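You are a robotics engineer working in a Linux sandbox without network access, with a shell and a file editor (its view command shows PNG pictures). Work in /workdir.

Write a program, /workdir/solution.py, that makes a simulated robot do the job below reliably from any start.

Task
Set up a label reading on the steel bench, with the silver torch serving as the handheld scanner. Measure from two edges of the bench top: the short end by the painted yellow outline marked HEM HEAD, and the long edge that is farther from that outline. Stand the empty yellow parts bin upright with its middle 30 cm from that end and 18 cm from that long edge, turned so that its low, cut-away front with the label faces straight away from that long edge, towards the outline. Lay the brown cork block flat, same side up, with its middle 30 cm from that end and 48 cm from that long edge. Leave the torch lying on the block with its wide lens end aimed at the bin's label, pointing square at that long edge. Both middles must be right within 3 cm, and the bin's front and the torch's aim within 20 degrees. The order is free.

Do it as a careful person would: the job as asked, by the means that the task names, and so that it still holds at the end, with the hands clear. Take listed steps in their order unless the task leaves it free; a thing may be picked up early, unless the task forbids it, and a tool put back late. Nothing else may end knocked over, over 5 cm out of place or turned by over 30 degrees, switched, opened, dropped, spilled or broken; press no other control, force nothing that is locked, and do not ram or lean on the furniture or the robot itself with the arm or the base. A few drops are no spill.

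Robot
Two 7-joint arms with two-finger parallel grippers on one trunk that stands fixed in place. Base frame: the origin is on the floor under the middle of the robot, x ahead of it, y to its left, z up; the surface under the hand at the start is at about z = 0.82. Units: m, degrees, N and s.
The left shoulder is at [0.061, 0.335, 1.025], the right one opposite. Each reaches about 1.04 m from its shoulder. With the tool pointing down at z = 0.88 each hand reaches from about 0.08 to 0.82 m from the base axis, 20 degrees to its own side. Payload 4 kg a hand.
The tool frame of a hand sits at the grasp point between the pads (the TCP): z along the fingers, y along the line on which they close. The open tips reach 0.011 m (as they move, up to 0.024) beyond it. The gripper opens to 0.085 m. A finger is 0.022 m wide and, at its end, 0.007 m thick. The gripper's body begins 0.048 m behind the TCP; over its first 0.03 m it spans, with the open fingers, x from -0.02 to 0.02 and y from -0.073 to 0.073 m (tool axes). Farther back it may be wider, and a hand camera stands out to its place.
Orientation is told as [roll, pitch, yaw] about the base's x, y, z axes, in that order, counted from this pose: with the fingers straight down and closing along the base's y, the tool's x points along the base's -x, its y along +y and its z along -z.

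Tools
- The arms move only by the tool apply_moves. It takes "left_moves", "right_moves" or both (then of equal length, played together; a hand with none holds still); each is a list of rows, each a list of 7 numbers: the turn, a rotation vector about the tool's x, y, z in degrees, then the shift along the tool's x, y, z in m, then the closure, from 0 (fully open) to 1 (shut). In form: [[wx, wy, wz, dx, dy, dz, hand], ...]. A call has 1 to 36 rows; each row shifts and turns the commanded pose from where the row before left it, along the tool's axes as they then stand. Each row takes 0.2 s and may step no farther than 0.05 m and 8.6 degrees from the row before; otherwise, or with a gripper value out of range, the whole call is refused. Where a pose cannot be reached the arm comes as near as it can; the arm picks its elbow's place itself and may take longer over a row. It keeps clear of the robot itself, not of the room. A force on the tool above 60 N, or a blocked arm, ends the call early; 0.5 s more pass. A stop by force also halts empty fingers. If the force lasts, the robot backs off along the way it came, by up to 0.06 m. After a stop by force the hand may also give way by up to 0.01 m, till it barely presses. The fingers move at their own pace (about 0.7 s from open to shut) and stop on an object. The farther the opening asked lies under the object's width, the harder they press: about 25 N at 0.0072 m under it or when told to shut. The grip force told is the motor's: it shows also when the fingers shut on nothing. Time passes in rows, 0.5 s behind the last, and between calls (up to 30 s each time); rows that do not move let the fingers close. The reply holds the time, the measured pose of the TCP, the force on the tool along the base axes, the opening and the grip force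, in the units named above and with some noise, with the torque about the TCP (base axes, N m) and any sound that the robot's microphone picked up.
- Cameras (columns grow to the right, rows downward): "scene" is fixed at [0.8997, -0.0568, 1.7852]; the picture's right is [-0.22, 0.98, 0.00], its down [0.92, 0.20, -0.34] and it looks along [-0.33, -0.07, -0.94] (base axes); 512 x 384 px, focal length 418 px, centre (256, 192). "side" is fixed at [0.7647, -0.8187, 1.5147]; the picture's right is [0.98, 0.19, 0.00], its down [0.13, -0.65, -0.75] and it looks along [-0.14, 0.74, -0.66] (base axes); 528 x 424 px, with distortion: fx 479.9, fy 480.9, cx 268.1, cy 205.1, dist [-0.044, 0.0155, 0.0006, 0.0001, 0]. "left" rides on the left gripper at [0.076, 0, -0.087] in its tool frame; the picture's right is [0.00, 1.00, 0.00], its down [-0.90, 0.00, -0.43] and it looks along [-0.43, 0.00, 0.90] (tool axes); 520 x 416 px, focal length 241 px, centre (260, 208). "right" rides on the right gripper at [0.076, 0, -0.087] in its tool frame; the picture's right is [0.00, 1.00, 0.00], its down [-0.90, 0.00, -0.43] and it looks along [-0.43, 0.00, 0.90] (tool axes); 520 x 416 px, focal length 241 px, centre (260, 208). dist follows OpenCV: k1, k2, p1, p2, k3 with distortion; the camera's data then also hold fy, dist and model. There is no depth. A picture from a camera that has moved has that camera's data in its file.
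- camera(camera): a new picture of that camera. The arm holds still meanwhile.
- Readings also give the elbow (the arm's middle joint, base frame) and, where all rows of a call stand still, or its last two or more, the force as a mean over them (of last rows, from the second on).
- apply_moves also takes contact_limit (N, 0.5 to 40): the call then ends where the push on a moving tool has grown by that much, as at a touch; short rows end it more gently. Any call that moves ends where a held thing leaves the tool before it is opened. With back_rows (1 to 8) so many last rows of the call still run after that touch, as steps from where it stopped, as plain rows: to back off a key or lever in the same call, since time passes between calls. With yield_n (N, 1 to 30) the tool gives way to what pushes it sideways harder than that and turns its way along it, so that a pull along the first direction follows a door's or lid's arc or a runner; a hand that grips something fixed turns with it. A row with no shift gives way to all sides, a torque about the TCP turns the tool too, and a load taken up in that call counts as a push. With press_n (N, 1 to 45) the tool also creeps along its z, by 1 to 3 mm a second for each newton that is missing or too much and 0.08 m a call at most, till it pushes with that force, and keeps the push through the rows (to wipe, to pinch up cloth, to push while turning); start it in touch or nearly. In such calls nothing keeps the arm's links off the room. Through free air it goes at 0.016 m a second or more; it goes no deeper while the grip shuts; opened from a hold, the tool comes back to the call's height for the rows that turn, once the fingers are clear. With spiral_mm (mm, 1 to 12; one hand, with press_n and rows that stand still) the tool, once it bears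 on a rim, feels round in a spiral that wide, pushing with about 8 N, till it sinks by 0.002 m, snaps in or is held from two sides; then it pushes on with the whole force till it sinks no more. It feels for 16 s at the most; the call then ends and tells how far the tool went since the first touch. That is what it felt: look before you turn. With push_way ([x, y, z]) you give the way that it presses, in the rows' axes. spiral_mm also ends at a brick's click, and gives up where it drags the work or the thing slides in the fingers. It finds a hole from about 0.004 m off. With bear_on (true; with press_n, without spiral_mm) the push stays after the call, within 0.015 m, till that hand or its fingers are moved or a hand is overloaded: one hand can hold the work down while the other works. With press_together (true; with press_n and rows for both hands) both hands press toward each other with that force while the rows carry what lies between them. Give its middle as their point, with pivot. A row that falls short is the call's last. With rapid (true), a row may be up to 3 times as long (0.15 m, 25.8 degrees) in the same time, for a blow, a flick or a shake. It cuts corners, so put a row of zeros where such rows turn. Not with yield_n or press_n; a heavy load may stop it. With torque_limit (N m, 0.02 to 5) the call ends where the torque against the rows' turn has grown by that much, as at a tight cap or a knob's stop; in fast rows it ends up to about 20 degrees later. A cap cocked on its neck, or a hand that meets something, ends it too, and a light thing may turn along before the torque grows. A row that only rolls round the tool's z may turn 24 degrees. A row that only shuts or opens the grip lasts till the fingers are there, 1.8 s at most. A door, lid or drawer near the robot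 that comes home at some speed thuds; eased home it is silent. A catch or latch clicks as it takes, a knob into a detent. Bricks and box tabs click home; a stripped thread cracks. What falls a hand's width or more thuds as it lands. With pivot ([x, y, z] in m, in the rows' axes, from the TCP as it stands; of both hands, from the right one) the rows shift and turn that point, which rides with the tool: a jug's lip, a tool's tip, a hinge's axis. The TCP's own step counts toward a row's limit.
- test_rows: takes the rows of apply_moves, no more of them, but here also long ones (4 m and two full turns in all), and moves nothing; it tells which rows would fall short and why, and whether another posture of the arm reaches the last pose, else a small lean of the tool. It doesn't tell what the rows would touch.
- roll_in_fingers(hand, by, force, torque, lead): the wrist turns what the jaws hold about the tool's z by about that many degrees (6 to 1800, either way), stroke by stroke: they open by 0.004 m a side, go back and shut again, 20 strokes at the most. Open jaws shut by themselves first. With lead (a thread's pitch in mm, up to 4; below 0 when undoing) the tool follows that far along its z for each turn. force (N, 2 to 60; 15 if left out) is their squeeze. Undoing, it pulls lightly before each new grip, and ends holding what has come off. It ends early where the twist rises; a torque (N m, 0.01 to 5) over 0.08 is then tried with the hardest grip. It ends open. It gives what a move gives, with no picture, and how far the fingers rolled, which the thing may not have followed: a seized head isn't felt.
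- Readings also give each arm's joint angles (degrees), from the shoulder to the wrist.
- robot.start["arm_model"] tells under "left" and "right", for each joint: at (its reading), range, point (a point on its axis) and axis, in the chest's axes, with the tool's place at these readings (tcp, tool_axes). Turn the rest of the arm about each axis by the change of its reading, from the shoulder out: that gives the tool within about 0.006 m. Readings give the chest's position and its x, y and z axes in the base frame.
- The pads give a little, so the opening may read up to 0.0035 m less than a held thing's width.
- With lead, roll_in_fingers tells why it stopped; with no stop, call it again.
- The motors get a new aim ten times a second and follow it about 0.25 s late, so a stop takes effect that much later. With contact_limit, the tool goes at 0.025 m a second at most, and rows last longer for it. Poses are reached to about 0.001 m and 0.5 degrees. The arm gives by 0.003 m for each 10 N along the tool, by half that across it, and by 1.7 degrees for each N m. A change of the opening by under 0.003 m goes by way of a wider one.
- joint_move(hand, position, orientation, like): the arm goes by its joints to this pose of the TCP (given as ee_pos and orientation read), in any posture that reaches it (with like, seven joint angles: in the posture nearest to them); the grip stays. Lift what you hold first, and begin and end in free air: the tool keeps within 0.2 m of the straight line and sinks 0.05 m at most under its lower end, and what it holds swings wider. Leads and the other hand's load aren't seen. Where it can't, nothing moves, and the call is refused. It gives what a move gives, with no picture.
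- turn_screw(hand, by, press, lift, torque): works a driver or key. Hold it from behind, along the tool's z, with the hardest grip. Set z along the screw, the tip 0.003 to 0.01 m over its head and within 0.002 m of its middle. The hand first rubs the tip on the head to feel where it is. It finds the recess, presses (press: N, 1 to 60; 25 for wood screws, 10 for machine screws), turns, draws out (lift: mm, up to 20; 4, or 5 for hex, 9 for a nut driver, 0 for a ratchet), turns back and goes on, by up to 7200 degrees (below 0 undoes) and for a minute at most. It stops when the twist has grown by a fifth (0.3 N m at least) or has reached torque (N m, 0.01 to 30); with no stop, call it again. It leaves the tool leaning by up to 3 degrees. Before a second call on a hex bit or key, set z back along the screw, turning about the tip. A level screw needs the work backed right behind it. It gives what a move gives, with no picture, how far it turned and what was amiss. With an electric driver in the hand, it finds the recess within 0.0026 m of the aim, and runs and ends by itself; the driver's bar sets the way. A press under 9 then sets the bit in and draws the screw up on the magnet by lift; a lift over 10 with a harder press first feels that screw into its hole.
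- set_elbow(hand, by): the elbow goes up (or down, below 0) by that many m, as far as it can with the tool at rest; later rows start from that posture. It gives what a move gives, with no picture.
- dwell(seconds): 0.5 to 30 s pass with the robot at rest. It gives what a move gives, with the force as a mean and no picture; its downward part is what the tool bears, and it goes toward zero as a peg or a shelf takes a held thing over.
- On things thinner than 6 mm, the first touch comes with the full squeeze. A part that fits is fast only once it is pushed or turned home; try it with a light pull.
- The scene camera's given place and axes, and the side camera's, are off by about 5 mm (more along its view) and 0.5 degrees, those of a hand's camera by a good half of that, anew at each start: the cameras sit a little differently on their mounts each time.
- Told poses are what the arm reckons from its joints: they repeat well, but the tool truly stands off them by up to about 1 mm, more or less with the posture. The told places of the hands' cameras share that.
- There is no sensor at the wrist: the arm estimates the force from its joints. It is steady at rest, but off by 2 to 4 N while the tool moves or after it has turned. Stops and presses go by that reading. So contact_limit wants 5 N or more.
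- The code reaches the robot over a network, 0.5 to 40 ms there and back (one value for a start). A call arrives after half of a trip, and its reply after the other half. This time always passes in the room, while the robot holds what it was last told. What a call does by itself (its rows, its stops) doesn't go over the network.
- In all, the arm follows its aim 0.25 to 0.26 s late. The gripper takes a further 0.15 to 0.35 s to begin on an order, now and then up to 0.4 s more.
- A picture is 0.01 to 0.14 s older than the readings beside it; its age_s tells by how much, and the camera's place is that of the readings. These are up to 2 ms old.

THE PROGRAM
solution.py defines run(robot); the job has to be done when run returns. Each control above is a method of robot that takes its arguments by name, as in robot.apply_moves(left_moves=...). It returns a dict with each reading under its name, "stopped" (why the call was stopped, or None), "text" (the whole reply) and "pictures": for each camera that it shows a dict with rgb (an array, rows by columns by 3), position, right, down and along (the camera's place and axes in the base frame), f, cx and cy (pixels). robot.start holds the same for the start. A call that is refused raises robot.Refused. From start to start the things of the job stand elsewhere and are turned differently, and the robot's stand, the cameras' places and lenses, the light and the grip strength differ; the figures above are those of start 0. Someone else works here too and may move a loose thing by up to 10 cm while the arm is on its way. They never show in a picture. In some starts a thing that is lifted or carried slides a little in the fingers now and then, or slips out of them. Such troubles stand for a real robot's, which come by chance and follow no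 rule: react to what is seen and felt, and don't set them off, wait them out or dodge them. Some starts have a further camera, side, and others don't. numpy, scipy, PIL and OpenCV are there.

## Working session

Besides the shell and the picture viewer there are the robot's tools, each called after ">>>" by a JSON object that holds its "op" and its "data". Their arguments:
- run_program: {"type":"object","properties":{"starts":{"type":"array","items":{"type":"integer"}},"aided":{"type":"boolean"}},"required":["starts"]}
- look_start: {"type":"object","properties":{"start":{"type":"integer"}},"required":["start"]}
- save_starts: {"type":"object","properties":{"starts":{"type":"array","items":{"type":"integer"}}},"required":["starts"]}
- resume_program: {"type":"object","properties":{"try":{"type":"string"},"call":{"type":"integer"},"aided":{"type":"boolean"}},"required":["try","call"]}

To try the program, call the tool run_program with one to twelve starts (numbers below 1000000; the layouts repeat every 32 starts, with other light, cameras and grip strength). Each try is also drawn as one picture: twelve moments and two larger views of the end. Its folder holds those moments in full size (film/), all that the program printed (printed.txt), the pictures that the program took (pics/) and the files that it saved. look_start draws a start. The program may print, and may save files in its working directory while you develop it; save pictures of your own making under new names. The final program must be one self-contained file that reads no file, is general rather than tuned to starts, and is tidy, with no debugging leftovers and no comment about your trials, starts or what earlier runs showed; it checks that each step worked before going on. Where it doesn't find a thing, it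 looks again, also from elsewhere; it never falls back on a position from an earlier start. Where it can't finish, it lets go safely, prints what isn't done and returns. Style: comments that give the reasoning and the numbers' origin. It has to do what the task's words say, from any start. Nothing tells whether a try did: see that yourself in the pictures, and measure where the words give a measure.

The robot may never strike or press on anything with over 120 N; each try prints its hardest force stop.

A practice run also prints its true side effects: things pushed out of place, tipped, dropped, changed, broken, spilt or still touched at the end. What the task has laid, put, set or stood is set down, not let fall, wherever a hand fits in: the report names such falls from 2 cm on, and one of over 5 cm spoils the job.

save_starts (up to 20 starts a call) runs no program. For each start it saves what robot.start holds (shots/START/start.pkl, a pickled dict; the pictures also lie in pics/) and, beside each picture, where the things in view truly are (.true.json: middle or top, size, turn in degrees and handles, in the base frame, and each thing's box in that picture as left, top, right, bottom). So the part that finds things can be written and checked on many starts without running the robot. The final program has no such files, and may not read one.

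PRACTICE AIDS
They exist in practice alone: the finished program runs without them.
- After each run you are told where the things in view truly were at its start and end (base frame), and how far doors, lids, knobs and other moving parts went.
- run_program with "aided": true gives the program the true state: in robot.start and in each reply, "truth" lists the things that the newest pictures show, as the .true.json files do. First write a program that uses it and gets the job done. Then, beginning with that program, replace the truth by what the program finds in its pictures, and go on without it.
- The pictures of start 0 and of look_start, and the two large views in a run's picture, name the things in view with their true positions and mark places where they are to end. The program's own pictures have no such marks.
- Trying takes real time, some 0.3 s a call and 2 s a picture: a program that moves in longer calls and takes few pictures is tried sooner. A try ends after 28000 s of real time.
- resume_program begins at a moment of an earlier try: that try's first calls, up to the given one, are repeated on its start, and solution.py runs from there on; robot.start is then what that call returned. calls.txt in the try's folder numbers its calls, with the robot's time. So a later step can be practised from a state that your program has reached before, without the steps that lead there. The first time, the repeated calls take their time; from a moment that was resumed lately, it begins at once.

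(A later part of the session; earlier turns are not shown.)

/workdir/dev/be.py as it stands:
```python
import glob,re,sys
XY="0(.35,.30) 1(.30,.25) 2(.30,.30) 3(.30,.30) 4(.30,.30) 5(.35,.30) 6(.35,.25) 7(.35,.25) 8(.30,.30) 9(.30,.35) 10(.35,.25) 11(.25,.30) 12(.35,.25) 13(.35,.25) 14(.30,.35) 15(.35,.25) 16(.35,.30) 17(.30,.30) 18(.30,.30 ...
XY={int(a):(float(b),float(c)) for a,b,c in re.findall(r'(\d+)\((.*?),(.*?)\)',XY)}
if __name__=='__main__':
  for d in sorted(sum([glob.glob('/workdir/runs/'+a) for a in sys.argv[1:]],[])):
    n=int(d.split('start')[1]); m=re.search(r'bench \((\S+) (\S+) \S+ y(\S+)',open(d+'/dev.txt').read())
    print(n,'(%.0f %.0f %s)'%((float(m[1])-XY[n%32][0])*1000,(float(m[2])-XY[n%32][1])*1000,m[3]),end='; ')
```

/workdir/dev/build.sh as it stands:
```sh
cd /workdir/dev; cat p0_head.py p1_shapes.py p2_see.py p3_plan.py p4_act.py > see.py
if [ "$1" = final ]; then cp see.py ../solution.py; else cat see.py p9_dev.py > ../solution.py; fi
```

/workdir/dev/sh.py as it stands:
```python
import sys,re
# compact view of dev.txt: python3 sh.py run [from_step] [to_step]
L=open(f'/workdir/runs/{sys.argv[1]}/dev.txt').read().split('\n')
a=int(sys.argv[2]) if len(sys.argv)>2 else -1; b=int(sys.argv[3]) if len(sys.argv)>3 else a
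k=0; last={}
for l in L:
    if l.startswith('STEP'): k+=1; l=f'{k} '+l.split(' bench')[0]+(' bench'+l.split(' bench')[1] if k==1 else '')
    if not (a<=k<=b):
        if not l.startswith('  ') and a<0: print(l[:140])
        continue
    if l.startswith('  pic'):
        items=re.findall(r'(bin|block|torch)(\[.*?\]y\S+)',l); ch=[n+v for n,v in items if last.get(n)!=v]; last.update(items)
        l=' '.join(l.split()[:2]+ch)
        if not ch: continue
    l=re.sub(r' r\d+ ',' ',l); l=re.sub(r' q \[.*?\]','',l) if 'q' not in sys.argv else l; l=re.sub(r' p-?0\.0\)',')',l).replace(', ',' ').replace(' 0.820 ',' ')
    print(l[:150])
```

>>> {"op": "run_program", "data": {"starts": [5010,5027], "aided": true}}

```text
start 5010: the program ran to its end; ended at 192 s after 108 calls; force stops 0; side effects: none; picture: runs/018_start5010/film.png
truly, at the start (base frame, m): parts bin middle [0.615, 0.048, 0.882], turned 50.0 degrees; sanding block middle [0.627, -0.257, 0.835], turned -90.0 degrees; torch middle [0.503, -0.197, 0.842], turned 53.0 degrees; cross screwdriver middle [0.4, -0.413, 0.835], turned -90.0 degrees; 58 mm bevelled hem roller middle [0.66, -0.38, 0.845], turned -90.0 degrees; 50 mm bevelled hem roller middle [0.66, -0.453, 0.845], turned -90.0 degrees; roller rack middle [0.66, -0.49, 0.843], turned -90.0 degrees; 50 mm flat hem roller middle [0.66, -0.527, 0.845], turned -90.0 degrees
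truly, at the end (base frame, m): parts bin middle [0.47, 0.002, 0.882], turned 90.0 degrees; sanding block middle [0.774, 0.002, 0.835], turned 0.0 degrees; torch middle [0.784, -0.001, 0.871], turned 180.0 degrees; cross screwdriver middle [0.4, -0.413, 0.835], turned -90.0 degrees; 50 mm flat hem roller middle [0.66, -0.527, 0.845], turned -90.0 degrees; 50 mm bevelled hem roller middle [0.66, -0.453, 0.845], turned -90.0 degrees; locating pin middle [0.66, -0.709, 0.868], turned -90.0 degrees; roller rack middle [0.66, -0.49, 0.843], turned -90.0 degrees; locating pin middle [0.66, -0.746, 0.868], turned -90.0 degrees; 58 mm bevelled hem roller middle [0.66, -0.38, 0.845], turned -90.0 degrees; locating pin middle [0.66, -0.784, 0.868], turned -90.0 degrees; pin block middle [0.66, -0.765, 0.837], turned -90.0 degrees
STAGED
The bin, the block and the torch are in place.

start 5027: the program ran to its end; ended at 151 s after 90 calls; force stops 0; side effects: none; picture: runs/018_start5027/film.png
truly, at the start (base frame, m): parts bin middle [0.68, 0.101, 0.882], turned 50.0 degrees; sanding block middle [0.708, -0.111, 0.835], turned -90.0 degrees; torch middle [0.569, -0.233, 0.842], turned 113.0 degrees; cross screwdriver middle [0.4, -0.383, 0.835], turned -90.0 degrees; 58 mm bevelled hem roller middle [0.66, -0.38, 0.845], turned -90.0 degrees; 50 mm bevelled hem roller middle [0.66, -0.453, 0.845], turned -90.0 degrees; roller rack middle [0.66, -0.49, 0.843], turned -90.0 degrees; 50 mm flat hem roller middle [0.66, -0.527, 0.845], turned -90.0 degrees
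truly, at the end (base frame, m): parts bin middle [0.475, 0.004, 0.882], turned 90.0 degrees; sanding block middle [0.776, 0.004, 0.835], turned 180.0 degrees; torch middle [0.79, 0.004, 0.871], turned 180.0 degrees; 50 mm flat hem roller middle [0.66, -0.527, 0.845], turned -90.0 degrees; cross screwdriver middle [0.4, -0.383, 0.835], turned -90.0 degrees; 50 mm bevelled hem roller middle [0.66, -0.453, 0.845], turned -90.0 degrees; locating pin middle [0.66, -0.709, 0.868], turned -90.0 degrees; roller rack middle [0.66, -0.49, 0.843], turned -90.0 degrees; locating pin middle [0.66, -0.746, 0.868], turned -90.0 degrees; 58 mm bevelled hem roller middle [0.66, -0.38, 0.845], turned -90.0 degrees; locating pin middle [0.66, -0.784, 0.868], turned -90.0 degrees; pin block middle [0.66, -0.765, 0.837], turned -90.0 degrees
STAGED
Looking again: the fingers do not hold the torch as they should.
The bin, the block and the torch are in place.
```

```bash
cd /workdir/dev; for r in 018_start5010 018_start5027; do python3 sh.py $r 3 6 | grep -E 'STEP|fit_resting torch|^pic| 3[0-9]\.[0-9] *$| 2[0-9]\.[0-9] *$| 4[0-9]\.[0-9] *$' | cut -c1-130; echo; done; python3 be.py '018*'
```

```text
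3 STEP torch right  lean25 yaw53 h0.045 to (0.780 0.003 0.850 y180.0)
pic19 right bin[0.47 0.002 0.882]y90.0t0 block[0.774 0.002 0.835]y0.0t0 torch[0.503 -0.197 0.842]y53.0t0
  fit_resting torch (0.500 -0.200 y-127.3) -> (0.503 -0.191 y-130.7) m0.82 s145
  fit_resting torch (0.503 -0.191 y-130.7) -> (0.505 -0.194 y-127.9) m0.77 s211
  fit_resting torch (0.505 -0.194 y-127.9) -> (0.505 -0.194 y-129.3) m0.75 s190
  mv t98.3 a r n1 [0.514 -0.1824 0.8514] F [-0.2 -1.2 -0.3] g 0.0296 42.7 
  mv t99.8 a r n5 [0.514 -0.1824 0.8965] F [-0.9 -1.4 -3.6] g 0.0296 42.6 
  mv t104.5 a r n20 [0.794 0.0028 0.8967] F [-0.6 -0.1 -2.2] g 0.0296 42.4 
  mv t105.2 a r n1 [0.7936 0.0028 0.8968] F [-0.3 -0.3 -2.4] g 0.0296 42.8 
pic22 right torch[0.777 0.003 0.872]y0.0t1
  fit_resting torch (0.780 0.003 0.850 y180.0) -> (0.775 0.002 0.850 y-0.0) m0.85 s164
4 STEP torch right  lean25 yaw-0 h0.035 to (0.673 0.162 y90.0)
  fit_resting torch (0.775 0.002 0.850 y-0.0) -> (0.776 0.003 0.850 y-0.0) m0.89 s173
  fit_resting torch (0.776 0.003 0.850 y-0.0) -> (0.775 0.003 0.850 y-1.4) m0.84 s232
  mv t131.9 a r n1 [0.7486 0.0037 0.8807] F [-1.0 0.2 2.1] g 0.0299 42.8 
  mv t133.3 a r n4 [0.7475 0.0044 0.9173] F [0.7 0.2 -3.2] g 0.0299 43.0 
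  mv t137.0 a r n16 [0.6714 0.1333 0.916] F [1.2 0.4 -2.0] g 0.0299 43.2 
  mv t137.8 a r n1 [0.673 0.1349 0.9165] F [0.1 0.8 -3.3] g 0.0299 42.8 
  mv t145.5 a r n36 [0.673 0.1349 0.8654] F [-1.0 -0.3 -0.2] g 0.0299 43.3 
  mv t148.2 a r n11 [0.6729 0.135 0.8521] F [0.6 0.0 1.2] g 0.0299 42.8 
pic29 right torch[0.672 0.164 0.842]y90.0t0
  fit_resting torch (0.673 0.162 y90.0) -> (0.673 0.163 y90.0) m0.90 s154
5 STEP torch left  lean25 yaw-90 h0.045 to (0.783 0.001 0.850 y180.0)
  fit_resting torch (0.673 0.163 y90.0) -> (0.674 0.163 y90.0) m0.93 s173
  fit_resting torch (0.674 0.163 y90.0) -> (0.674 0.165 y90.7) m0.91 s262
  mv t173.3 a l n1 [0.6735 0.1503 0.8517] F [-0.3 -0.8 0.7] g 0.0299 42.8 
  mv t174.9 a l n5 [0.6738 0.15 0.8963] F [-0.2 -0.5 -2.3] g 0.0299 42.5 
  mv t178.7 a l n16 [0.7982 0.0012 0.8964] F [-3.5 1.3 -1.0] g 0.0299 43.3 
  mv t179.4 a l n1 [0.7972 0.0003 0.8968] F [-3.5 0.9 -1.4] g 0.0299 42.8 
pic36 left torch[0.784 -0.001 0.871]y180.0t1
  fit_resting torch (0.783 0.001 0.850 y180.0) -> (0.785 -0.000 0.850 y-178.6) m0.89 s184

3 STEP torch right  lean31 yaw113 h0.045 to (0.789 0.005 0.850 y180.0)
pic19 right bin[0.475 0.004 0.882]y90.0t0 block[0.776 0.004 0.835]y180.0t0 torch[0.569 -0.233 0.842]y113.0t0
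  fit_resting torch (0.568 -0.230 y-67.3) -> (0.567 -0.219 y-66.6) m0.80 s132
  fit_resting torch (0.567 -0.219 y-66.6) -> (0.565 -0.224 y-65.2) m0.75 s199
  mv t97.6 a r n1 [0.5598 -0.2127 0.851] F [1.3 1.2 -0.7] g 0.044 33.0 
pic21 scene torch[0.569 -0.233 0.842]y114.0t0
4 STEP torch left  lean31 yaw-65 h0.045 to (0.789 0.005 0.850 y180.0)
  fit_resting torch (0.565 -0.224 y114.8) -> (0.570 -0.233 y113.4) m0.94 s168
pic26 left torch[0.617 -0.223 0.842]y106.0t0
  fit_resting torch (0.570 -0.233 y113.4) -> (0.598 -0.227 y113.4) m0.86 s229
pic27 left torch[0.633 -0.219 0.842]y103.0t0
  fit_resting torch (0.598 -0.227 y113.4) -> (0.638 -0.220 y103.1) m0.92 s159
  fit_resting torch (0.638 -0.220 y103.1) -> (0.633 -0.222 y103.1) m0.94 s168
  fit_resting torch (0.633 -0.222 y103.1) -> (0.633 -0.219 y103.1) m0.92 s266
  mv t131.2 a l n1 [0.6361 -0.2309 0.8515] F [0.0 1.4 0.7] g 0.0301 32.5 
  mv t132.7 a l n5 [0.6357 -0.231 0.8962] F [-0.4 0.6 -2.3] g 0.0301 32.5 
  mv t137.6 a l n21 [0.801 0.0039 0.8979] F [-1.3 1.7 -2.1] g 0.0301 32.6 
  mv t138.3 a l n1 [0.8016 0.0059 0.8961] F [-1.5 1.0 -1.1] g 0.0301 32.4 
pic30 left torch[0.79 0.004 0.871]y180.0t2
  fit_resting torch (0.789 0.005 0.850 y180.0) -> (0.793 0.006 0.850 y180.0) m0.86 s163

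5010 (-7 2 0.0); 5027 (-1 5 0.0); 
```

```bash
cd /workdir/dev; sh build.sh final; awk 'length>100' ../solution.py; tail -15 ../solution.py; grep -nE 'open\(|pickle|truth' ../solution.py; ls ../runs/018_start5010; md5sum ../solution.py
```

```text
        if arms.gap(side) > EMPTY and arms.stance(side)[2] > on_bench + 0.002:
            arms.lower(side, on_bench - 0.005)
        arms.set_gap(side, step.gap)


def run(robot):
    job = Job(robot)
    try:
        job.run()
        print('The bin, the block and the torch are in place.')
    except (GiveUp, robot.Refused) as trouble:
        print(f'Stopped: {trouble}. Not in place: {", ".join(thing.name for thing in job.undone)}.')
        for side in SIDES:      # Job.carry has set down whatever they held
            with contextlib.suppress(robot.Refused):
                job.arms.rise(side)
calls.txt
dev.txt
film
film.png
log.pkl
pics
printed.txt
solution.py
29365b3029f156bb6006b7a7611265f4  ../solution.py
```

>>> {"op": "run_program", "data": {"starts": [3200,3201,3202,3203,3204,3205,3206,3207,3208,3209,3210]}}

```text
start 3200: the program ran to its end; ended at 235 s after 139 calls; force stops 0; side effects: none; picture: runs/019_start3200/film.png
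truly, at the start (base frame, m): parts bin middle [0.778, 0.001, 0.882], turned 50.0 degrees; sanding block middle [0.757, -0.267, 0.835], turned -90.0 degrees; torch middle [0.582, -0.379, 0.842], turned 82.0 degrees; cross screwdriver middle [0.45, -0.54, 0.835], turned -90.0 degrees; 58 mm bevelled hem roller middle [0.71, -0.38, 0.845], turned -90.0 degrees
truly, at the end (base frame, m): parts bin middle [0.536, 0.002, 0.882], turned 90.0 degrees; sanding block middle [0.84, -0.002, 0.835], turned -180.0 degrees; torch middle [0.85, 0.0, 0.871], turned -178.0 degrees; cross screwdriver middle [0.45, -0.54, 0.835], turned -90.0 degrees; 50 mm flat hem roller middle [0.71, -0.527, 0.845], turned -90.0 degrees; 50 mm bevelled hem roller middle [0.71, -0.453, 0.845], turned -90.0 degrees; locating pin middle [0.71, -0.709, 0.868], turned -90.0 degrees; roller rack middle [0.71, -0.49, 0.843], turned -90.0 degrees; 58 mm bevelled hem roller middle [0.71, -0.38, 0.845], turned -90.0 degrees
Looking again: the fingers do not hold the torch as they should.
The bin, the block and the torch are in place.

start 3201: the program ran to its end; ended at 146 s after 81 calls; force stops 0; side effects: none; picture: runs/019_start3201/film.png
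truly, at the start (base frame, m): parts bin middle [0.679, 0.147, 0.882], turned 50.0 degrees; sanding block middle [0.689, -0.123, 0.835], turned -90.0 degrees; torch middle [0.488, -0.284, 0.842], turned 135.0 degrees; cross screwdriver middle [0.484, -0.5, 0.835], turned -90.0 degrees; 58 mm bevelled hem roller middle [0.66, -0.43, 0.845], turned -90.0 degrees; 50 mm bevelled hem roller middle [0.66, -0.503, 0.845], turned -90.0 degrees; roller rack middle [0.66, -0.54, 0.843], turned -90.0 degrees; 50 mm flat hem roller middle [0.66, -0.577, 0.845], turned -90.0 degrees
truly, at the end (base frame, m): parts bin middle [0.48, -0.049, 0.882], turned 89.0 degrees; sanding block middle [0.779, -0.052, 0.835], turned 179.0 degrees; torch middle [0.791, -0.051, 0.871], turned 180.0 degrees; cross screwdriver middle [0.484, -0.5, 0.835], turned -90.0 degrees; 50 mm flat hem roller middle [0.66, -0.577, 0.845], turned -90.0 degrees; 50 mm bevelled hem roller middle [0.66, -0.503, 0.845], turned -90.0 degrees; roller rack middle [0.66, -0.54, 0.843], turned -90.0 degrees; 58 mm bevelled hem roller middle [0.66, -0.43, 0.845], turned -90.0 degrees; locating pin middle [0.66, -0.759, 0.868], turned -90.0 degrees
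Looking again: the fingers do not hold the block as they should.
The bin, the block and the torch are in place.

start 3202: the program ran to its end; ended at 267 s after 159 calls; force stops 0; side effects: none; picture: runs/019_start3202/film.png
truly, at the start (base frame, m): parts bin middle [0.729, 0.196, 0.882], turned 50.0 degrees; sanding block middle [0.743, -0.097, 0.835], turned -90.0 degrees; torch middle [0.595, -0.21, 0.842], turned -29.0 degrees; cross screwdriver middle [0.502, -0.45, 0.835], turned -90.0 degrees; 58 mm bevelled hem roller middle [0.66, -0.38, 0.845], turned -90.0 degrees
truly, at the end (base frame, m): parts bin middle [0.479, 0.0, 0.882], turned 90.0 degrees; sanding block middle [0.782, 0.001, 0.835], turned 180.0 degrees; torch middle [0.792, 0.001, 0.871], turned -180.0 degrees; cross screwdriver middle [0.502, -0.45, 0.835], turned -90.0 degrees; 50 mm flat hem roller middle [0.66, -0.527, 0.845], turned -90.0 degrees; 50 mm bevelled hem roller middle [0.66, -0.453, 0.845], turned -90.0 degrees; locating pin middle [0.66, -0.709, 0.868], turned -90.0 degrees; roller rack middle [0.66, -0.49, 0.843], turned -90.0 degrees; 58 mm bevelled hem roller middle [0.66, -0.38, 0.845], turned -90.0 degrees; pin block middle [0.66, -0.765, 0.837], turned -90.0 degrees
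Looking again: the torch is not where it was.
The bin, the block and the torch are in place.

start 3203: the program ran to its end; ended at 117 s after 65 calls; force stops 0; side effects: none; picture: runs/019_start3203/film.png
truly, at the start (base frame, m): parts bin middle [0.68, 0.101, 0.882], turned 50.0 degrees; sanding block middle [0.708, -0.111, 0.835], turned -90.0 degrees; torch middle [0.569, -0.233, 0.842], turned 113.0 degrees; cross screwdriver middle [0.4, -0.383, 0.835], turned -90.0 degrees; 58 mm bevelled hem roller middle [0.66, -0.38, 0.845], turned -90.0 degrees; 50 mm bevelled hem roller middle [0.66, -0.453, 0.845], turned -90.0 degrees
truly, at the end (base frame, m): parts bin middle [0.48, -0.002, 0.882], turned 90.0 degrees; sanding block middle [0.787, -0.004, 0.835], turned 179.0 degrees; torch middle [0.794, -0.005, 0.871], turned 179.0 degrees; 50 mm flat hem roller middle [0.66, -0.527, 0.845], turned -90.0 degrees; cross screwdriver middle [0.4, -0.383, 0.835], turned -90.0 degrees; 50 mm bevelled hem roller middle [0.66, -0.453, 0.845], turned -90.0 degrees; locating pin middle [0.66, -0.709, 0.868], turned -90.0 degrees; roller rack middle [0.66, -0.49, 0.843], turned -90.0 degrees; 58 mm bevelled hem roller middle [0.66, -0.38, 0.845], turned -90.0 degrees; pin block middle [0.66, -0.765, 0.837], turned -90.0 degrees
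The bin, the block and the torch are in place.

start 3204: the program ran to its end; ended at 200 s after 126 calls; force stops 0; side effects: none; picture: runs/019_start3204/film.png
truly, at the start (base frame, m): parts bin middle [0.626, 0.049, 0.882], turned 50.0 degrees; sanding block middle [0.73, -0.228, 0.835], turned -90.0 degrees; torch middle [0.502, -0.353, 0.842], turned 167.0 degrees; cross screwdriver middle [0.4, -0.51, 0.835], turned -90.0 degrees; 58 mm bevelled hem roller middle [0.66, -0.38, 0.845], turned -90.0 degrees; 50 mm bevelled hem roller middle [0.66, -0.453, 0.845], turned -90.0 degrees; roller rack middle [0.66, -0.49, 0.843], turned -90.0 degrees; 50 mm flat hem roller middle [0.66, -0.527, 0.845], turned -90.0 degrees
truly, at the end (base frame, m): parts bin middle [0.471, 0.001, 0.882], turned 90.0 degrees; sanding block middle [0.774, -0.002, 0.835], turned 180.0 degrees; torch middle [0.778, 0.002, 0.87], turned -177.0 degrees; cross screwdriver middle [0.4, -0.51, 0.835], turned -90.0 degrees; 50 mm flat hem roller middle [0.66, -0.527, 0.845], turned -90.0 degrees; 50 mm bevelled hem roller middle [0.66, -0.453, 0.845], turned -90.0 degrees; locating pin middle [0.66, -0.709, 0.868], turned -90.0 degrees; roller rack middle [0.66, -0.49, 0.843], turned -90.0 degrees; 58 mm bevelled hem roller middle [0.66, -0.38, 0.845], turned -90.0 degrees; pin block middle [0.66, -0.765, 0.837], turned -90.0 degrees
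The bin, the block and the torch are in place.

start 3205: the program ran to its end; ended at 177 s after 106 calls; force stops 0; side effects: none; picture: runs/019_start3205/film.png
truly, at the start (base frame, m): parts bin middle [0.715, 0.095, 0.882], turned 50.0 degrees; sanding block middle [0.716, -0.237, 0.835], turned -90.0 degrees; torch middle [0.564, -0.238, 0.842], turned 12.0 degrees; cross screwdriver middle [0.45, -0.418, 0.835], turned -90.0 degrees; 58 mm bevelled hem roller middle [0.71, -0.38, 0.845], turned -90.0 degrees; 50 mm bevelled hem roller middle [0.71, -0.453, 0.845], turned -90.0 degrees; roller rack middle [0.71, -0.49, 0.843], turned -90.0 degrees; 50 mm flat hem roller middle [0.71, -0.527, 0.845], turned -90.0 degrees
truly, at the end (base frame, m): parts bin middle [0.533, -0.001, 0.882], turned 90.0 degrees; sanding block middle [0.832, -0.003, 0.835], turned -179.0 degrees; torch middle [0.842, 0.0, 0.871], turned 180.0 degrees; cross screwdriver middle [0.45, -0.418, 0.835], turned -90.0 degrees; 50 mm flat hem roller middle [0.71, -0.527, 0.845], turned -90.0 degrees; 50 mm bevelled hem roller middle [0.71, -0.453, 0.845], turned -90.0 degrees; locating pin middle [0.71, -0.709, 0.868], turned -90.0 degrees; roller rack middle [0.71, -0.49, 0.843], turned -90.0 degrees; locating pin middle [0.71, -0.746, 0.868], turned -90.0 degrees; 58 mm bevelled hem roller middle [0.71, -0.38, 0.845], turned -90.0 degrees; locating pin middle [0.71, -0.784, 0.868], turned -90.0 degrees
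The bin, the block and the torch are in place.

start 3206: the program ran to its end; ended at 222 s after 123 calls; force stops 0; side effects: none; picture: runs/019_start3206/film.png
truly, at the start (base frame, m): parts bin middle [0.789, 0.083, 0.882], turned 50.0 degrees; sanding block middle [0.818, -0.302, 0.835], turned -90.0 degrees; torch middle [0.668, -0.314, 0.842], turned 20.0 degrees; cross screwdriver middle [0.518, -0.5, 0.835], turned -90.0 degrees; 58 mm bevelled hem roller middle [0.71, -0.43, 0.845], turned -90.0 degrees; 50 mm bevelled hem roller middle [0.71, -0.503, 0.845], turned -90.0 degrees; roller rack middle [0.71, -0.54, 0.843], turned -90.0 degrees
truly, at the end (base frame, m): parts bin middle [0.533, -0.044, 0.882], turned 90.0 degrees; sanding block middle [0.839, -0.045, 0.835], turned 179.0 degrees; torch middle [0.851, -0.048, 0.871], turned 179.0 degrees; cross screwdriver middle [0.518, -0.5, 0.835], turned -90.0 degrees; 50 mm flat hem roller middle [0.71, -0.577, 0.845], turned -90.0 degrees; 50 mm bevelled hem roller middle [0.71, -0.503, 0.845], turned -90.0 degrees; roller rack middle [0.71, -0.54, 0.843], turned -90.0 degrees; 58 mm bevelled hem roller middle [0.71, -0.43, 0.845], turned -90.0 degrees; locating pin middle [0.71, -0.759, 0.868], turned -90.0 degrees
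The bin, the block and the torch are in place.

start 3207: the program ran to its end; ended at 184 s after 108 calls; force stops 0; side effects: none; picture: runs/019_start3207/film.png
truly, at the start (base frame, m): parts bin middle [0.71, 0.11, 0.882], turned 50.0 degrees; sanding block middle [0.752, -0.242, 0.835], turned -90.0 degrees; torch middle [0.553, -0.282, 0.842], turned -115.0 degrees; cross screwdriver middle [0.507, -0.5, 0.835], turned -90.0 degrees; 58 mm bevelled hem roller middle [0.71, -0.43, 0.845], turned -90.0 degrees; 50 mm bevelled hem roller middle [0.71, -0.503, 0.845], turned -90.0 degrees
truly, at the end (base frame, m): parts bin middle [0.52, -0.046, 0.882], turned 90.0 degrees; sanding block middle [0.83, -0.05, 0.835], turned -179.0 degrees; torch middle [0.839, -0.049, 0.871], turned 180.0 degrees; cross screwdriver middle [0.507, -0.5, 0.835], turned -90.0 degrees; 50 mm flat hem roller middle [0.71, -0.577, 0.845], turned -90.0 degrees; 50 mm bevelled hem roller middle [0.71, -0.503, 0.845], turned -90.0 degrees; roller rack middle [0.71, -0.54, 0.843], turned -90.0 degrees; 58 mm bevelled hem roller middle [0.71, -0.43, 0.845], turned -90.0 degrees; locating pin middle [0.71, -0.759, 0.868], turned -90.0 degrees
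Looking again: the right hand was stopped: stopped in row 7 (right hand): the held thing left the tool; the commanded pose is now the measured one.
The bin, the block and the torch are in place.

start 3208: the program ran to its end; ended at 112 s after 65 calls; force stops 0; side effects: none; picture: runs/019_start3208/film.png
truly, at the start (base frame, m): parts bin middle [0.651, 0.015, 0.882], turned 50.0 degrees; sanding block middle [0.562, -0.188, 0.835], turned -90.0 degrees; torch middle [0.455, -0.265, 0.842], turned 87.0 degrees; cross screwdriver middle [0.4, -0.489, 0.835], turned -90.0 degrees; 58 mm bevelled hem roller middle [0.66, -0.38, 0.845], turned -90.0 degrees; 50 mm bevelled hem roller middle [0.66, -0.453, 0.845], turned -90.0 degrees
truly, at the end (base frame, m): parts bin middle [0.473, 0.001, 0.882], turned 90.0 degrees; sanding block middle [0.778, 0.004, 0.835], turned 0.0 degrees; torch middle [0.788, 0.002, 0.871], turned 180.0 degrees; cross screwdriver middle [0.4, -0.489, 0.835], turned -90.0 degrees; 50 mm flat hem roller middle [0.66, -0.527, 0.845], turned -90.0 degrees; 50 mm bevelled hem roller middle [0.66, -0.453, 0.845], turned -90.0 degrees; locating pin middle [0.66, -0.709, 0.868], turned -90.0 degrees; roller rack middle [0.66, -0.49, 0.843], turned -90.0 degrees; locating pin middle [0.66, -0.746, 0.868], turned -90.0 degrees; 58 mm bevelled hem roller middle [0.66, -0.38, 0.845], turned -90.0 degrees; locating pin middle [0.66, -0.784, 0.868], turned -90.0 degrees; pin block middle [0.66, -0.765, 0.837], turned -90.0 degrees
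The bin, the block and the torch are in place.

start 3209: the program ran to its end; ended at 177 s after 104 calls; force stops 0; side effects: none; picture: runs/019_start3209/film.png
truly, at the start (base frame, m): parts bin middle [0.641, 0.178, 0.882], turned 50.0 degrees; sanding block middle [0.632, -0.06, 0.835], turned -90.0 degrees; torch middle [0.451, -0.084, 0.842], turned 135.0 degrees; 58 mm bevelled hem roller middle [0.66, -0.33, 0.845], turned -90.0 degrees; cross screwdriver middle [0.4, -0.474, 0.835], turned -90.0 degrees; 50 mm bevelled hem roller middle [0.66, -0.403, 0.845], turned -90.0 degrees
truly, at the end (base frame, m): parts bin middle [0.474, 0.046, 0.882], turned 90.0 degrees; sanding block middle [0.777, 0.047, 0.835], turned 180.0 degrees; torch middle [0.786, 0.047, 0.871], turned 180.0 degrees; cross screwdriver middle [0.4, -0.474, 0.835], turned -90.0 degrees; locating pin middle [0.66, -0.659, 0.868], turned -90.0 degrees; 50 mm flat hem roller middle [0.66, -0.477, 0.845], turned -90.0 degrees; locating pin middle [0.66, -0.696, 0.868], turned -90.0 degrees; locating pin middle [0.66, -0.734, 0.868], turned -90.0 degrees; 50 mm bevelled hem roller middle [0.66, -0.403, 0.845], turned -90.0 degrees; roller rack middle [0.66, -0.44, 0.843], turned -90.0 degrees; pin block middle [0.66, -0.715, 0.837], turned -90.0 degrees; locating pin middle [0.604, -0.775, 0.826], turned -176.0 degrees; 58 mm bevelled hem roller middle [0.66, -0.33, 0.845], turned -90.0 degrees
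The bin, the block and the torch are in place.

start 3210: the program ran to its end; ended at 210 s after 122 calls; force stops 0; side effects: none; picture: runs/019_start3210/film.png
truly, at the start (base frame, m): parts bin middle [0.738, 0.11, 0.882], turned 50.0 degrees; sanding block middle [0.776, -0.135, 0.835], turned -90.0 degrees; torch middle [0.603, -0.321, 0.842], turned -71.0 degrees; cross screwdriver middle [0.525, -0.5, 0.835], turned -90.0 degrees; 58 mm bevelled hem roller middle [0.71, -0.43, 0.845], turned -90.0 degrees; 50 mm bevelled hem roller middle [0.71, -0.503, 0.845], turned -90.0 degrees; roller rack middle [0.71, -0.54, 0.843], turned -90.0 degrees
truly, at the end (base frame, m): parts bin middle [0.527, -0.05, 0.882], turned 90.0 degrees; sanding block middle [0.831, -0.053, 0.835], turned 179.0 degrees; torch middle [0.841, -0.058, 0.866], turned 176.0 degrees; cross screwdriver middle [0.525, -0.5, 0.835], turned -90.0 degrees; 50 mm flat hem roller middle [0.71, -0.577, 0.845], turned -90.0 degrees; 50 mm bevelled hem roller middle [0.71, -0.503, 0.845], turned -90.0 degrees; roller rack middle [0.71, -0.54, 0.843], turned -90.0 degrees; 58 mm bevelled hem roller middle [0.71, -0.43, 0.845], turned -90.0 degrees; locating pin middle [0.71, -0.759, 0.868], turned -90.0 degrees
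Looking again: the right hand was stopped: stopped in row 9 (right hand): the held thing left the tool; the commanded pose is now the measured one.
The bin, the block and the torch are in place.
```

View /workdir/runs/019_start3202/film.png

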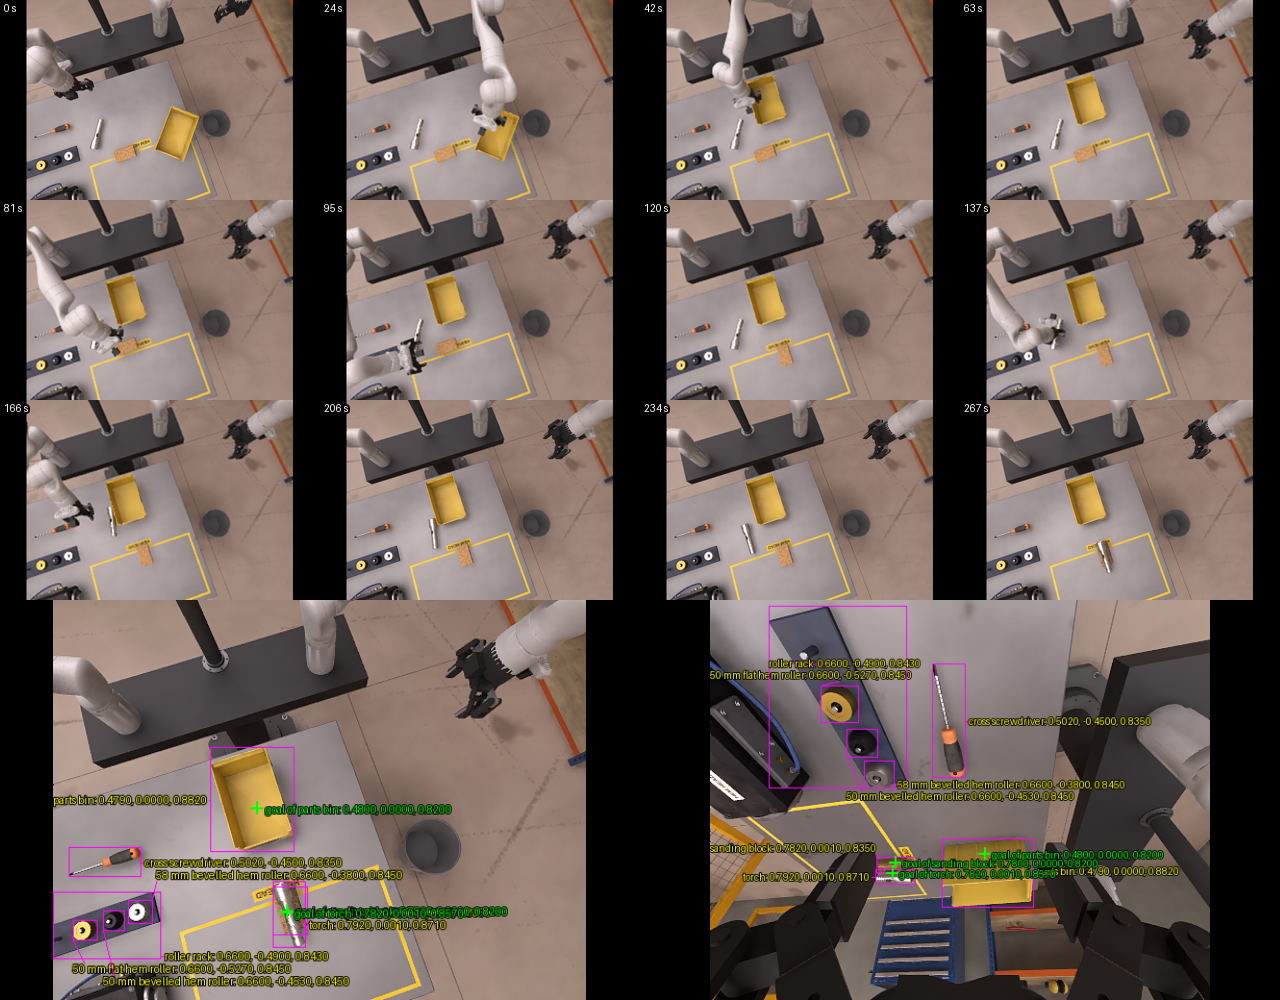

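>>> {"op": "run_program", "data": {"starts": [3211,3212,3213,3214,3215,3216,3217,3218,3219,3220,3221]}}

```text
start 3211: the program ran to its end; ended at 163 s after 97 calls; force stops 0; side effects: none; picture: runs/020_start3211/film.png
truly, at the start (base frame, m): parts bin middle [0.634, 0.202, 0.882], turned 50.0 degrees; sanding block middle [0.734, -0.119, 0.835], turned -90.0 degrees; torch middle [0.521, -0.237, 0.842], turned 86.0 degrees; cross screwdriver middle [0.417, -0.45, 0.835], turned -90.0 degrees; 58 mm bevelled hem roller middle [0.61, -0.38, 0.845], turned -90.0 degrees; 50 mm bevelled hem roller middle [0.61, -0.453, 0.845], turned -90.0 degrees; roller rack middle [0.61, -0.49, 0.843], turned -90.0 degrees
truly, at the end (base frame, m): parts bin middle [0.434, -0.001, 0.882], turned 91.0 degrees; sanding block middle [0.733, 0.001, 0.835], turned -179.0 degrees; torch middle [0.744, -0.001, 0.871], turned 180.0 degrees; cross screwdriver middle [0.417, -0.45, 0.835], turned -90.0 degrees; 50 mm flat hem roller middle [0.61, -0.527, 0.845], turned -90.0 degrees; 50 mm bevelled hem roller middle [0.61, -0.453, 0.845], turned -90.0 degrees; locating pin middle [0.61, -0.709, 0.868], turned -90.0 degrees; roller rack middle [0.61, -0.49, 0.843], turned -90.0 degrees; 58 mm bevelled hem roller middle [0.61, -0.38, 0.845], turned -90.0 degrees; pin block middle [0.61, -0.765, 0.837], turned -90.0 degrees
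Looking again: the fingers do not hold the torch as they should.
The bin, the block and the torch are in place.

start 3212: the program ran to its end; ended at 166 s after 102 calls; force stops 0; side effects: none; picture: runs/020_start3212/film.png
truly, at the start (base frame, m): parts bin middle [0.666, -0.01, 0.882], turned 50.0 degrees; sanding block middle [0.723, -0.283, 0.835], turned -90.0 degrees; torch middle [0.534, -0.265, 0.842], turned 43.0 degrees; cross screwdriver middle [0.45, -0.53, 0.835], turned -90.0 degrees; 58 mm bevelled hem roller middle [0.71, -0.43, 0.845], turned -90.0 degrees; 50 mm bevelled hem roller middle [0.71, -0.503, 0.845], turned -90.0 degrees; roller rack middle [0.71, -0.54, 0.843], turned -90.0 degrees; 50 mm flat hem roller middle [0.71, -0.577, 0.845], turned -90.0 degrees
truly, at the end (base frame, m): parts bin middle [0.535, -0.056, 0.882], turned 90.0 degrees; sanding block middle [0.837, -0.056, 0.835], turned -176.0 degrees; torch middle [0.845, -0.055, 0.871], turned 179.0 degrees; cross screwdriver middle [0.45, -0.53, 0.835], turned -90.0 degrees; 50 mm flat hem roller middle [0.71, -0.577, 0.845], turned -90.0 degrees; 50 mm bevelled hem roller middle [0.71, -0.503, 0.845], turned -90.0 degrees; roller rack middle [0.71, -0.54, 0.843], turned -90.0 degrees; 58 mm bevelled hem roller middle [0.71, -0.43, 0.845], turned -90.0 degrees; locating pin middle [0.71, -0.759, 0.868], turned -90.0 degrees
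Looking again: the right hand fell short.
The bin, the block and the torch are in place.

start 3213: the program ran to its end; ended at 350 s after 175 calls; force stops 0; side effects: none; picture: runs/020_start3213/film.png
truly, at the start (base frame, m): parts bin middle [0.734, 0.081, 0.882], turned 50.0 degrees; sanding block middle [0.814, -0.308, 0.835], turned -90.0 degrees; torch middle [0.535, -0.226, 0.842], turned 76.0 degrees; cross screwdriver middle [0.45, -0.569, 0.835], turned -90.0 degrees; 58 mm bevelled hem roller middle [0.71, -0.43, 0.845], turned -90.0 degrees; 50 mm bevelled hem roller middle [0.71, -0.503, 0.845], turned -90.0 degrees
truly, at the end (base frame, m): parts bin middle [0.527, -0.045, 0.882], turned 90.0 degrees; sanding block middle [0.669, -0.304, 0.835], turned -90.0 degrees; torch middle [0.535, -0.226, 0.842], turned 76.0 degrees; 58 mm bevelled hem roller middle [0.71, -0.43, 0.845], turned -90.0 degrees; 50 mm bevelled hem roller middle [0.71, -0.503, 0.845], turned -90.0 degrees; roller rack middle [0.71, -0.54, 0.843], turned -90.0 degrees; 50 mm flat hem roller middle [0.71, -0.577, 0.845], turned -90.0 degrees
Looking again: the block is not where it was.
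Looking again: the block is not where it was.
Looking again: the block is not to be seen.
Looking again: the block is not where it was.
Looking again: the block is not where it was.
Looking again: the block is not where it was.
Looking again: the block is not where it was.
Stopped: the block is not where it was. Not in place: block, torch.

start 3214: the program ran to its end; ended at 146 s after 84 calls; force stops 0; side effects: none; picture: runs/020_start3214/film.png
truly, at the start (base frame, m): parts bin middle [0.652, 0.113, 0.882], turned 50.0 degrees; sanding block middle [0.695, -0.2, 0.835], turned -90.0 degrees; torch middle [0.461, -0.256, 0.842], turned -145.0 degrees; cross screwdriver middle [0.4, -0.451, 0.835], turned -90.0 degrees; 58 mm bevelled hem roller middle [0.66, -0.33, 0.845], turned -90.0 degrees; 50 mm bevelled hem roller middle [0.66, -0.403, 0.845], turned -90.0 degrees
truly, at the end (base frame, m): parts bin middle [0.477, 0.053, 0.882], turned 90.0 degrees; sanding block middle [0.778, 0.053, 0.835], turned -179.0 degrees; torch middle [0.788, 0.053, 0.871], turned 180.0 degrees; cross screwdriver middle [0.4, -0.451, 0.835], turned -90.0 degrees; locating pin middle [0.66, -0.659, 0.868], turned -90.0 degrees; 50 mm flat hem roller middle [0.66, -0.477, 0.845], turned -90.0 degrees; 50 mm bevelled hem roller middle [0.66, -0.403, 0.845], turned -90.0 degrees; roller rack middle [0.66, -0.44, 0.843], turned -90.0 degrees; pin block middle [0.66, -0.715, 0.837], turned -90.0 degrees; 58 mm bevelled hem roller middle [0.66, -0.33, 0.845], turned -90.0 degrees
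The bin, the block and the torch are in place.

start 3215: the program ran to its end; ended at 117 s after 65 calls; force stops 0; side effects: none; picture: runs/020_start3215/film.png
truly, at the start (base frame, m): parts bin middle [0.669, 0.074, 0.882], turned 50.0 degrees; sanding block middle [0.62, -0.247, 0.835], turned -90.0 degrees; torch middle [0.497, -0.365, 0.842], turned 115.0 degrees; cross screwdriver middle [0.45, -0.588, 0.835], turned -90.0 degrees; 58 mm bevelled hem roller middle [0.71, -0.43, 0.845], turned -90.0 degrees; 50 mm bevelled hem roller middle [0.71, -0.503, 0.845], turned -90.0 degrees; roller rack middle [0.71, -0.54, 0.843], turned -90.0 degrees; 50 mm flat hem roller middle [0.71, -0.577, 0.845], turned -90.0 degrees
truly, at the end (base frame, m): parts bin middle [0.531, -0.054, 0.882], turned 90.0 degrees; sanding block middle [0.837, -0.055, 0.835], turned 180.0 degrees; torch middle [0.847, -0.055, 0.871], turned 178.0 degrees; cross screwdriver middle [0.45, -0.588, 0.835], turned -90.0 degrees; 50 mm flat hem roller middle [0.71, -0.577, 0.845], turned -90.0 degrees; 50 mm bevelled hem roller middle [0.71, -0.503, 0.845], turned -90.0 degrees; roller rack middle [0.71, -0.54, 0.843], turned -90.0 degrees; 58 mm bevelled hem roller middle [0.71, -0.43, 0.845], turned -90.0 degrees; locating pin middle [0.71, -0.759, 0.868], turned -90.0 degrees
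The bin, the block and the torch are in place.

start 3216: the program ran to its end; ended at 153 s after 91 calls; force stops 0; side effects: none; picture: runs/020_start3216/film.png
truly, at the start (base frame, m): parts bin middle [0.714, 0.162, 0.882], turned 50.0 degrees; sanding block middle [0.816, -0.202, 0.835], turned -90.0 degrees; torch middle [0.581, -0.205, 0.842], turned -117.0 degrees; cross screwdriver middle [0.499, -0.45, 0.835], turned -90.0 degrees; 58 mm bevelled hem roller middle [0.71, -0.38, 0.845], turned -90.0 degrees
truly, at the end (base frame, m): parts bin middle [0.524, 0.004, 0.882], turned 90.0 degrees; sanding block middle [0.837, 0.0, 0.835], turned 179.0 degrees; torch middle [0.847, -0.002, 0.871], turned 179.0 degrees; cross screwdriver middle [0.499, -0.45, 0.835], turned -90.0 degrees; 50 mm flat hem roller middle [0.71, -0.527, 0.845], turned -90.0 degrees; 50 mm bevelled hem roller middle [0.71, -0.453, 0.845], turned -90.0 degrees; locating pin middle [0.71, -0.709, 0.868], turned -90.0 degrees; roller rack middle [0.71, -0.49, 0.843], turned -90.0 degrees; locating pin middle [0.71, -0.746, 0.868], turned -90.0 degrees; 58 mm bevelled hem roller middle [0.71, -0.38, 0.845], turned -90.0 degrees
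The bin, the block and the torch are in place.

start 3217: the program ran to its end; ended at 183 s after 106 calls; force stops 0; side effects: none; picture: runs/020_start3217/film.png
truly, at the start (base frame, m): parts bin middle [0.657, 0.153, 0.882], turned 50.0 degrees; sanding block middle [0.606, -0.16, 0.835], turned -90.0 degrees; torch middle [0.5, -0.21, 0.842], turned 73.0 degrees; cross screwdriver middle [0.4, -0.389, 0.835], turned -90.0 degrees; 58 mm bevelled hem roller middle [0.66, -0.38, 0.845], turned -90.0 degrees; 50 mm bevelled hem roller middle [0.66, -0.453, 0.845], turned -90.0 degrees
truly, at the end (base frame, m): parts bin middle [0.482, 0.002, 0.882], turned 90.0 degrees; sanding block middle [0.78, 0.003, 0.835], turned 0.0 degrees; torch middle [0.788, 0.004, 0.871], turned 180.0 degrees; 50 mm flat hem roller middle [0.66, -0.527, 0.845], turned -90.0 degrees; cross screwdriver middle [0.4, -0.389, 0.835], turned -90.0 degrees; 50 mm bevelled hem roller middle [0.66, -0.453, 0.845], turned -90.0 degrees; locating pin middle [0.66, -0.709, 0.868], turned -90.0 degrees; roller rack middle [0.66, -0.49, 0.843], turned -90.0 degrees; 58 mm bevelled hem roller middle [0.66, -0.38, 0.845], turned -90.0 degrees; pin block middle [0.66, -0.765, 0.837], turned -90.0 degrees
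Looking again: the left hand was stopped: stopped in row 20 (left hand): the held thing left the tool; the commanded pose is now the measured one.
The bin, the block and the torch are in place.

start 3218: the program ran to its end; ended at 147 s after 85 calls; force stops 0; side effects: none; picture: runs/020_start3218/film.png
truly, at the start (base frame, m): parts bin middle [0.615, 0.048, 0.882], turned 50.0 degrees; sanding block middle [0.627, -0.257, 0.835], turned -90.0 degrees; torch middle [0.503, -0.197, 0.842], turned 53.0 degrees; cross screwdriver middle [0.4, -0.413, 0.835], turned -90.0 degrees; 58 mm bevelled hem roller middle [0.66, -0.38, 0.845], turned -90.0 degrees; 50 mm bevelled hem roller middle [0.66, -0.453, 0.845], turned -90.0 degrees
truly, at the end (base frame, m): parts bin middle [0.482, 0.002, 0.882], turned 90.0 degrees; sanding block middle [0.784, 0.001, 0.835], turned 0.0 degrees; torch middle [0.792, 0.001, 0.871], turned 180.0 degrees; cross screwdriver middle [0.4, -0.413, 0.835], turned -90.0 degrees; 50 mm flat hem roller middle [0.66, -0.527, 0.845], turned -90.0 degrees; 50 mm bevelled hem roller middle [0.66, -0.453, 0.845], turned -90.0 degrees; locating pin middle [0.66, -0.709, 0.868], turned -90.0 degrees; roller rack middle [0.66, -0.49, 0.843], turned -90.0 degrees; locating pin middle [0.66, -0.746, 0.868], turned -90.0 degrees; 58 mm bevelled hem roller middle [0.66, -0.38, 0.845], turned -90.0 degrees; locating pin middle [0.66, -0.784, 0.868], turned -90.0 degrees; pin block middle [0.66, -0.765, 0.837], turned -90.0 degrees
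The bin, the block and the torch are in place.

start 3219: the program ran to its end; ended at 157 s after 85 calls; force stops 0; side effects: none; picture: runs/020_start3219/film.png
truly, at the start (base frame, m): parts bin middle [0.613, 0.203, 0.882], turned 50.0 degrees; sanding block middle [0.68, -0.037, 0.835], turned -90.0 degrees; torch middle [0.515, -0.205, 0.842], turned -71.0 degrees; 58 mm bevelled hem roller middle [0.66, -0.33, 0.845], turned -90.0 degrees; cross screwdriver middle [0.4, -0.446, 0.835], turned -90.0 degrees; 50 mm bevelled hem roller middle [0.66, -0.403, 0.845], turned -90.0 degrees
truly, at the end (base frame, m): parts bin middle [0.487, 0.048, 0.882], turned 89.0 degrees; sanding block middle [0.793, 0.046, 0.835], turned 179.0 degrees; torch middle [0.802, 0.046, 0.871], turned 179.0 degrees; cross screwdriver middle [0.4, -0.446, 0.835], turned -90.0 degrees; locating pin middle [0.66, -0.659, 0.868], turned -90.0 degrees; 50 mm flat hem roller middle [0.66, -0.477, 0.845], turned -90.0 degrees; 50 mm bevelled hem roller middle [0.66, -0.403, 0.845], turned -90.0 degrees; roller rack middle [0.66, -0.44, 0.843], turned -90.0 degrees; pin block middle [0.66, -0.715, 0.837], turned -90.0 degrees; 58 mm bevelled hem roller middle [0.66, -0.33, 0.845], turned -90.0 degrees
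Looking again: the fingers do not hold the torch as they should.
The bin, the block and the torch are in place.

start 3220: the program ran to its end; ended at 206 s after 121 calls; force stops 0; side effects: none; picture: runs/020_start3220/film.png
truly, at the start (base frame, m): parts bin middle [0.67, 0.103, 0.882], turned 50.0 degrees; sanding block middle [0.609, -0.242, 0.835], turned -90.0 degrees; torch middle [0.519, -0.253, 0.842], turned 79.0 degrees; cross screwdriver middle [0.45, -0.452, 0.835], turned -90.0 degrees; 58 mm bevelled hem roller middle [0.71, -0.33, 0.845], turned -90.0 degrees; 50 mm bevelled hem roller middle [0.71, -0.403, 0.845], turned -90.0 degrees; roller rack middle [0.71, -0.44, 0.843], turned -90.0 degrees; 50 mm flat hem roller middle [0.71, -0.477, 0.845], turned -90.0 degrees
truly, at the end (base frame, m): parts bin middle [0.535, 0.046, 0.882], turned 90.0 degrees; sanding block middle [0.837, 0.046, 0.835], turned 179.0 degrees; torch middle [0.852, 0.049, 0.871], turned 180.0 degrees; cross screwdriver middle [0.45, -0.452, 0.835], turned -90.0 degrees; locating pin middle [0.71, -0.659, 0.868], turned -90.0 degrees; 50 mm flat hem roller middle [0.71, -0.477, 0.845], turned -90.0 degrees; 50 mm bevelled hem roller middle [0.71, -0.403, 0.845], turned -90.0 degrees; roller rack middle [0.71, -0.44, 0.843], turned -90.0 degrees; pin block middle [0.71, -0.715, 0.837], turned -90.0 degrees
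Looking again: the torch is not where it was.
The bin, the block and the torch are in place.

start 3221: the program ran to its end; ended at 280 s after 172 calls; force stops 0; side effects: none; picture: runs/020_start3221/film.png
truly, at the start (base frame, m): parts bin middle [0.563, 0.136, 0.882], turned 50.0 degrees; sanding block middle [0.567, -0.097, 0.835], turned -90.0 degrees; torch middle [0.398, -0.087, 0.842], turned -156.0 degrees; 58 mm bevelled hem roller middle [0.61, -0.33, 0.845], turned -90.0 degrees; 50 mm bevelled hem roller middle [0.61, -0.403, 0.845], turned -90.0 degrees; cross screwdriver middle [0.35, -0.46, 0.835], turned -90.0 degrees; roller rack middle [0.61, -0.44, 0.843], turned -90.0 degrees
truly, at the end (base frame, m): parts bin middle [0.427, 0.046, 0.882], turned 90.0 degrees; sanding block middle [0.727, 0.045, 0.835], turned 0.0 degrees; torch middle [0.731, 0.042, 0.869], turned 176.0 degrees; locating pin middle [0.61, -0.659, 0.868], turned -90.0 degrees; 50 mm flat hem roller middle [0.61, -0.477, 0.845], turned -90.0 degrees; cross screwdriver middle [0.35, -0.46, 0.835], turned -90.0 degrees; 50 mm bevelled hem roller middle [0.61, -0.403, 0.845], turned -90.0 degrees; roller rack middle [0.61, -0.44, 0.843], turned -90.0 degrees; pin block middle [0.61, -0.715, 0.837], turned -90.0 degrees; 58 mm bevelled hem roller middle [0.61, -0.33, 0.845], turned -90.0 degrees
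Looking again: the left hand was stopped: stopped in row 17 (left hand): the held thing left the tool; the commanded pose is now the measured one.
Looking again: the right hand was stopped: stopped in row 5 (right hand): the held thing left the tool; the commanded pose is now the measured one.
Looking again: the fingers do not hold the torch as they should.
Looking again: the fingers do not hold the torch as they should.
The bin, the block and the torch are in place.
```

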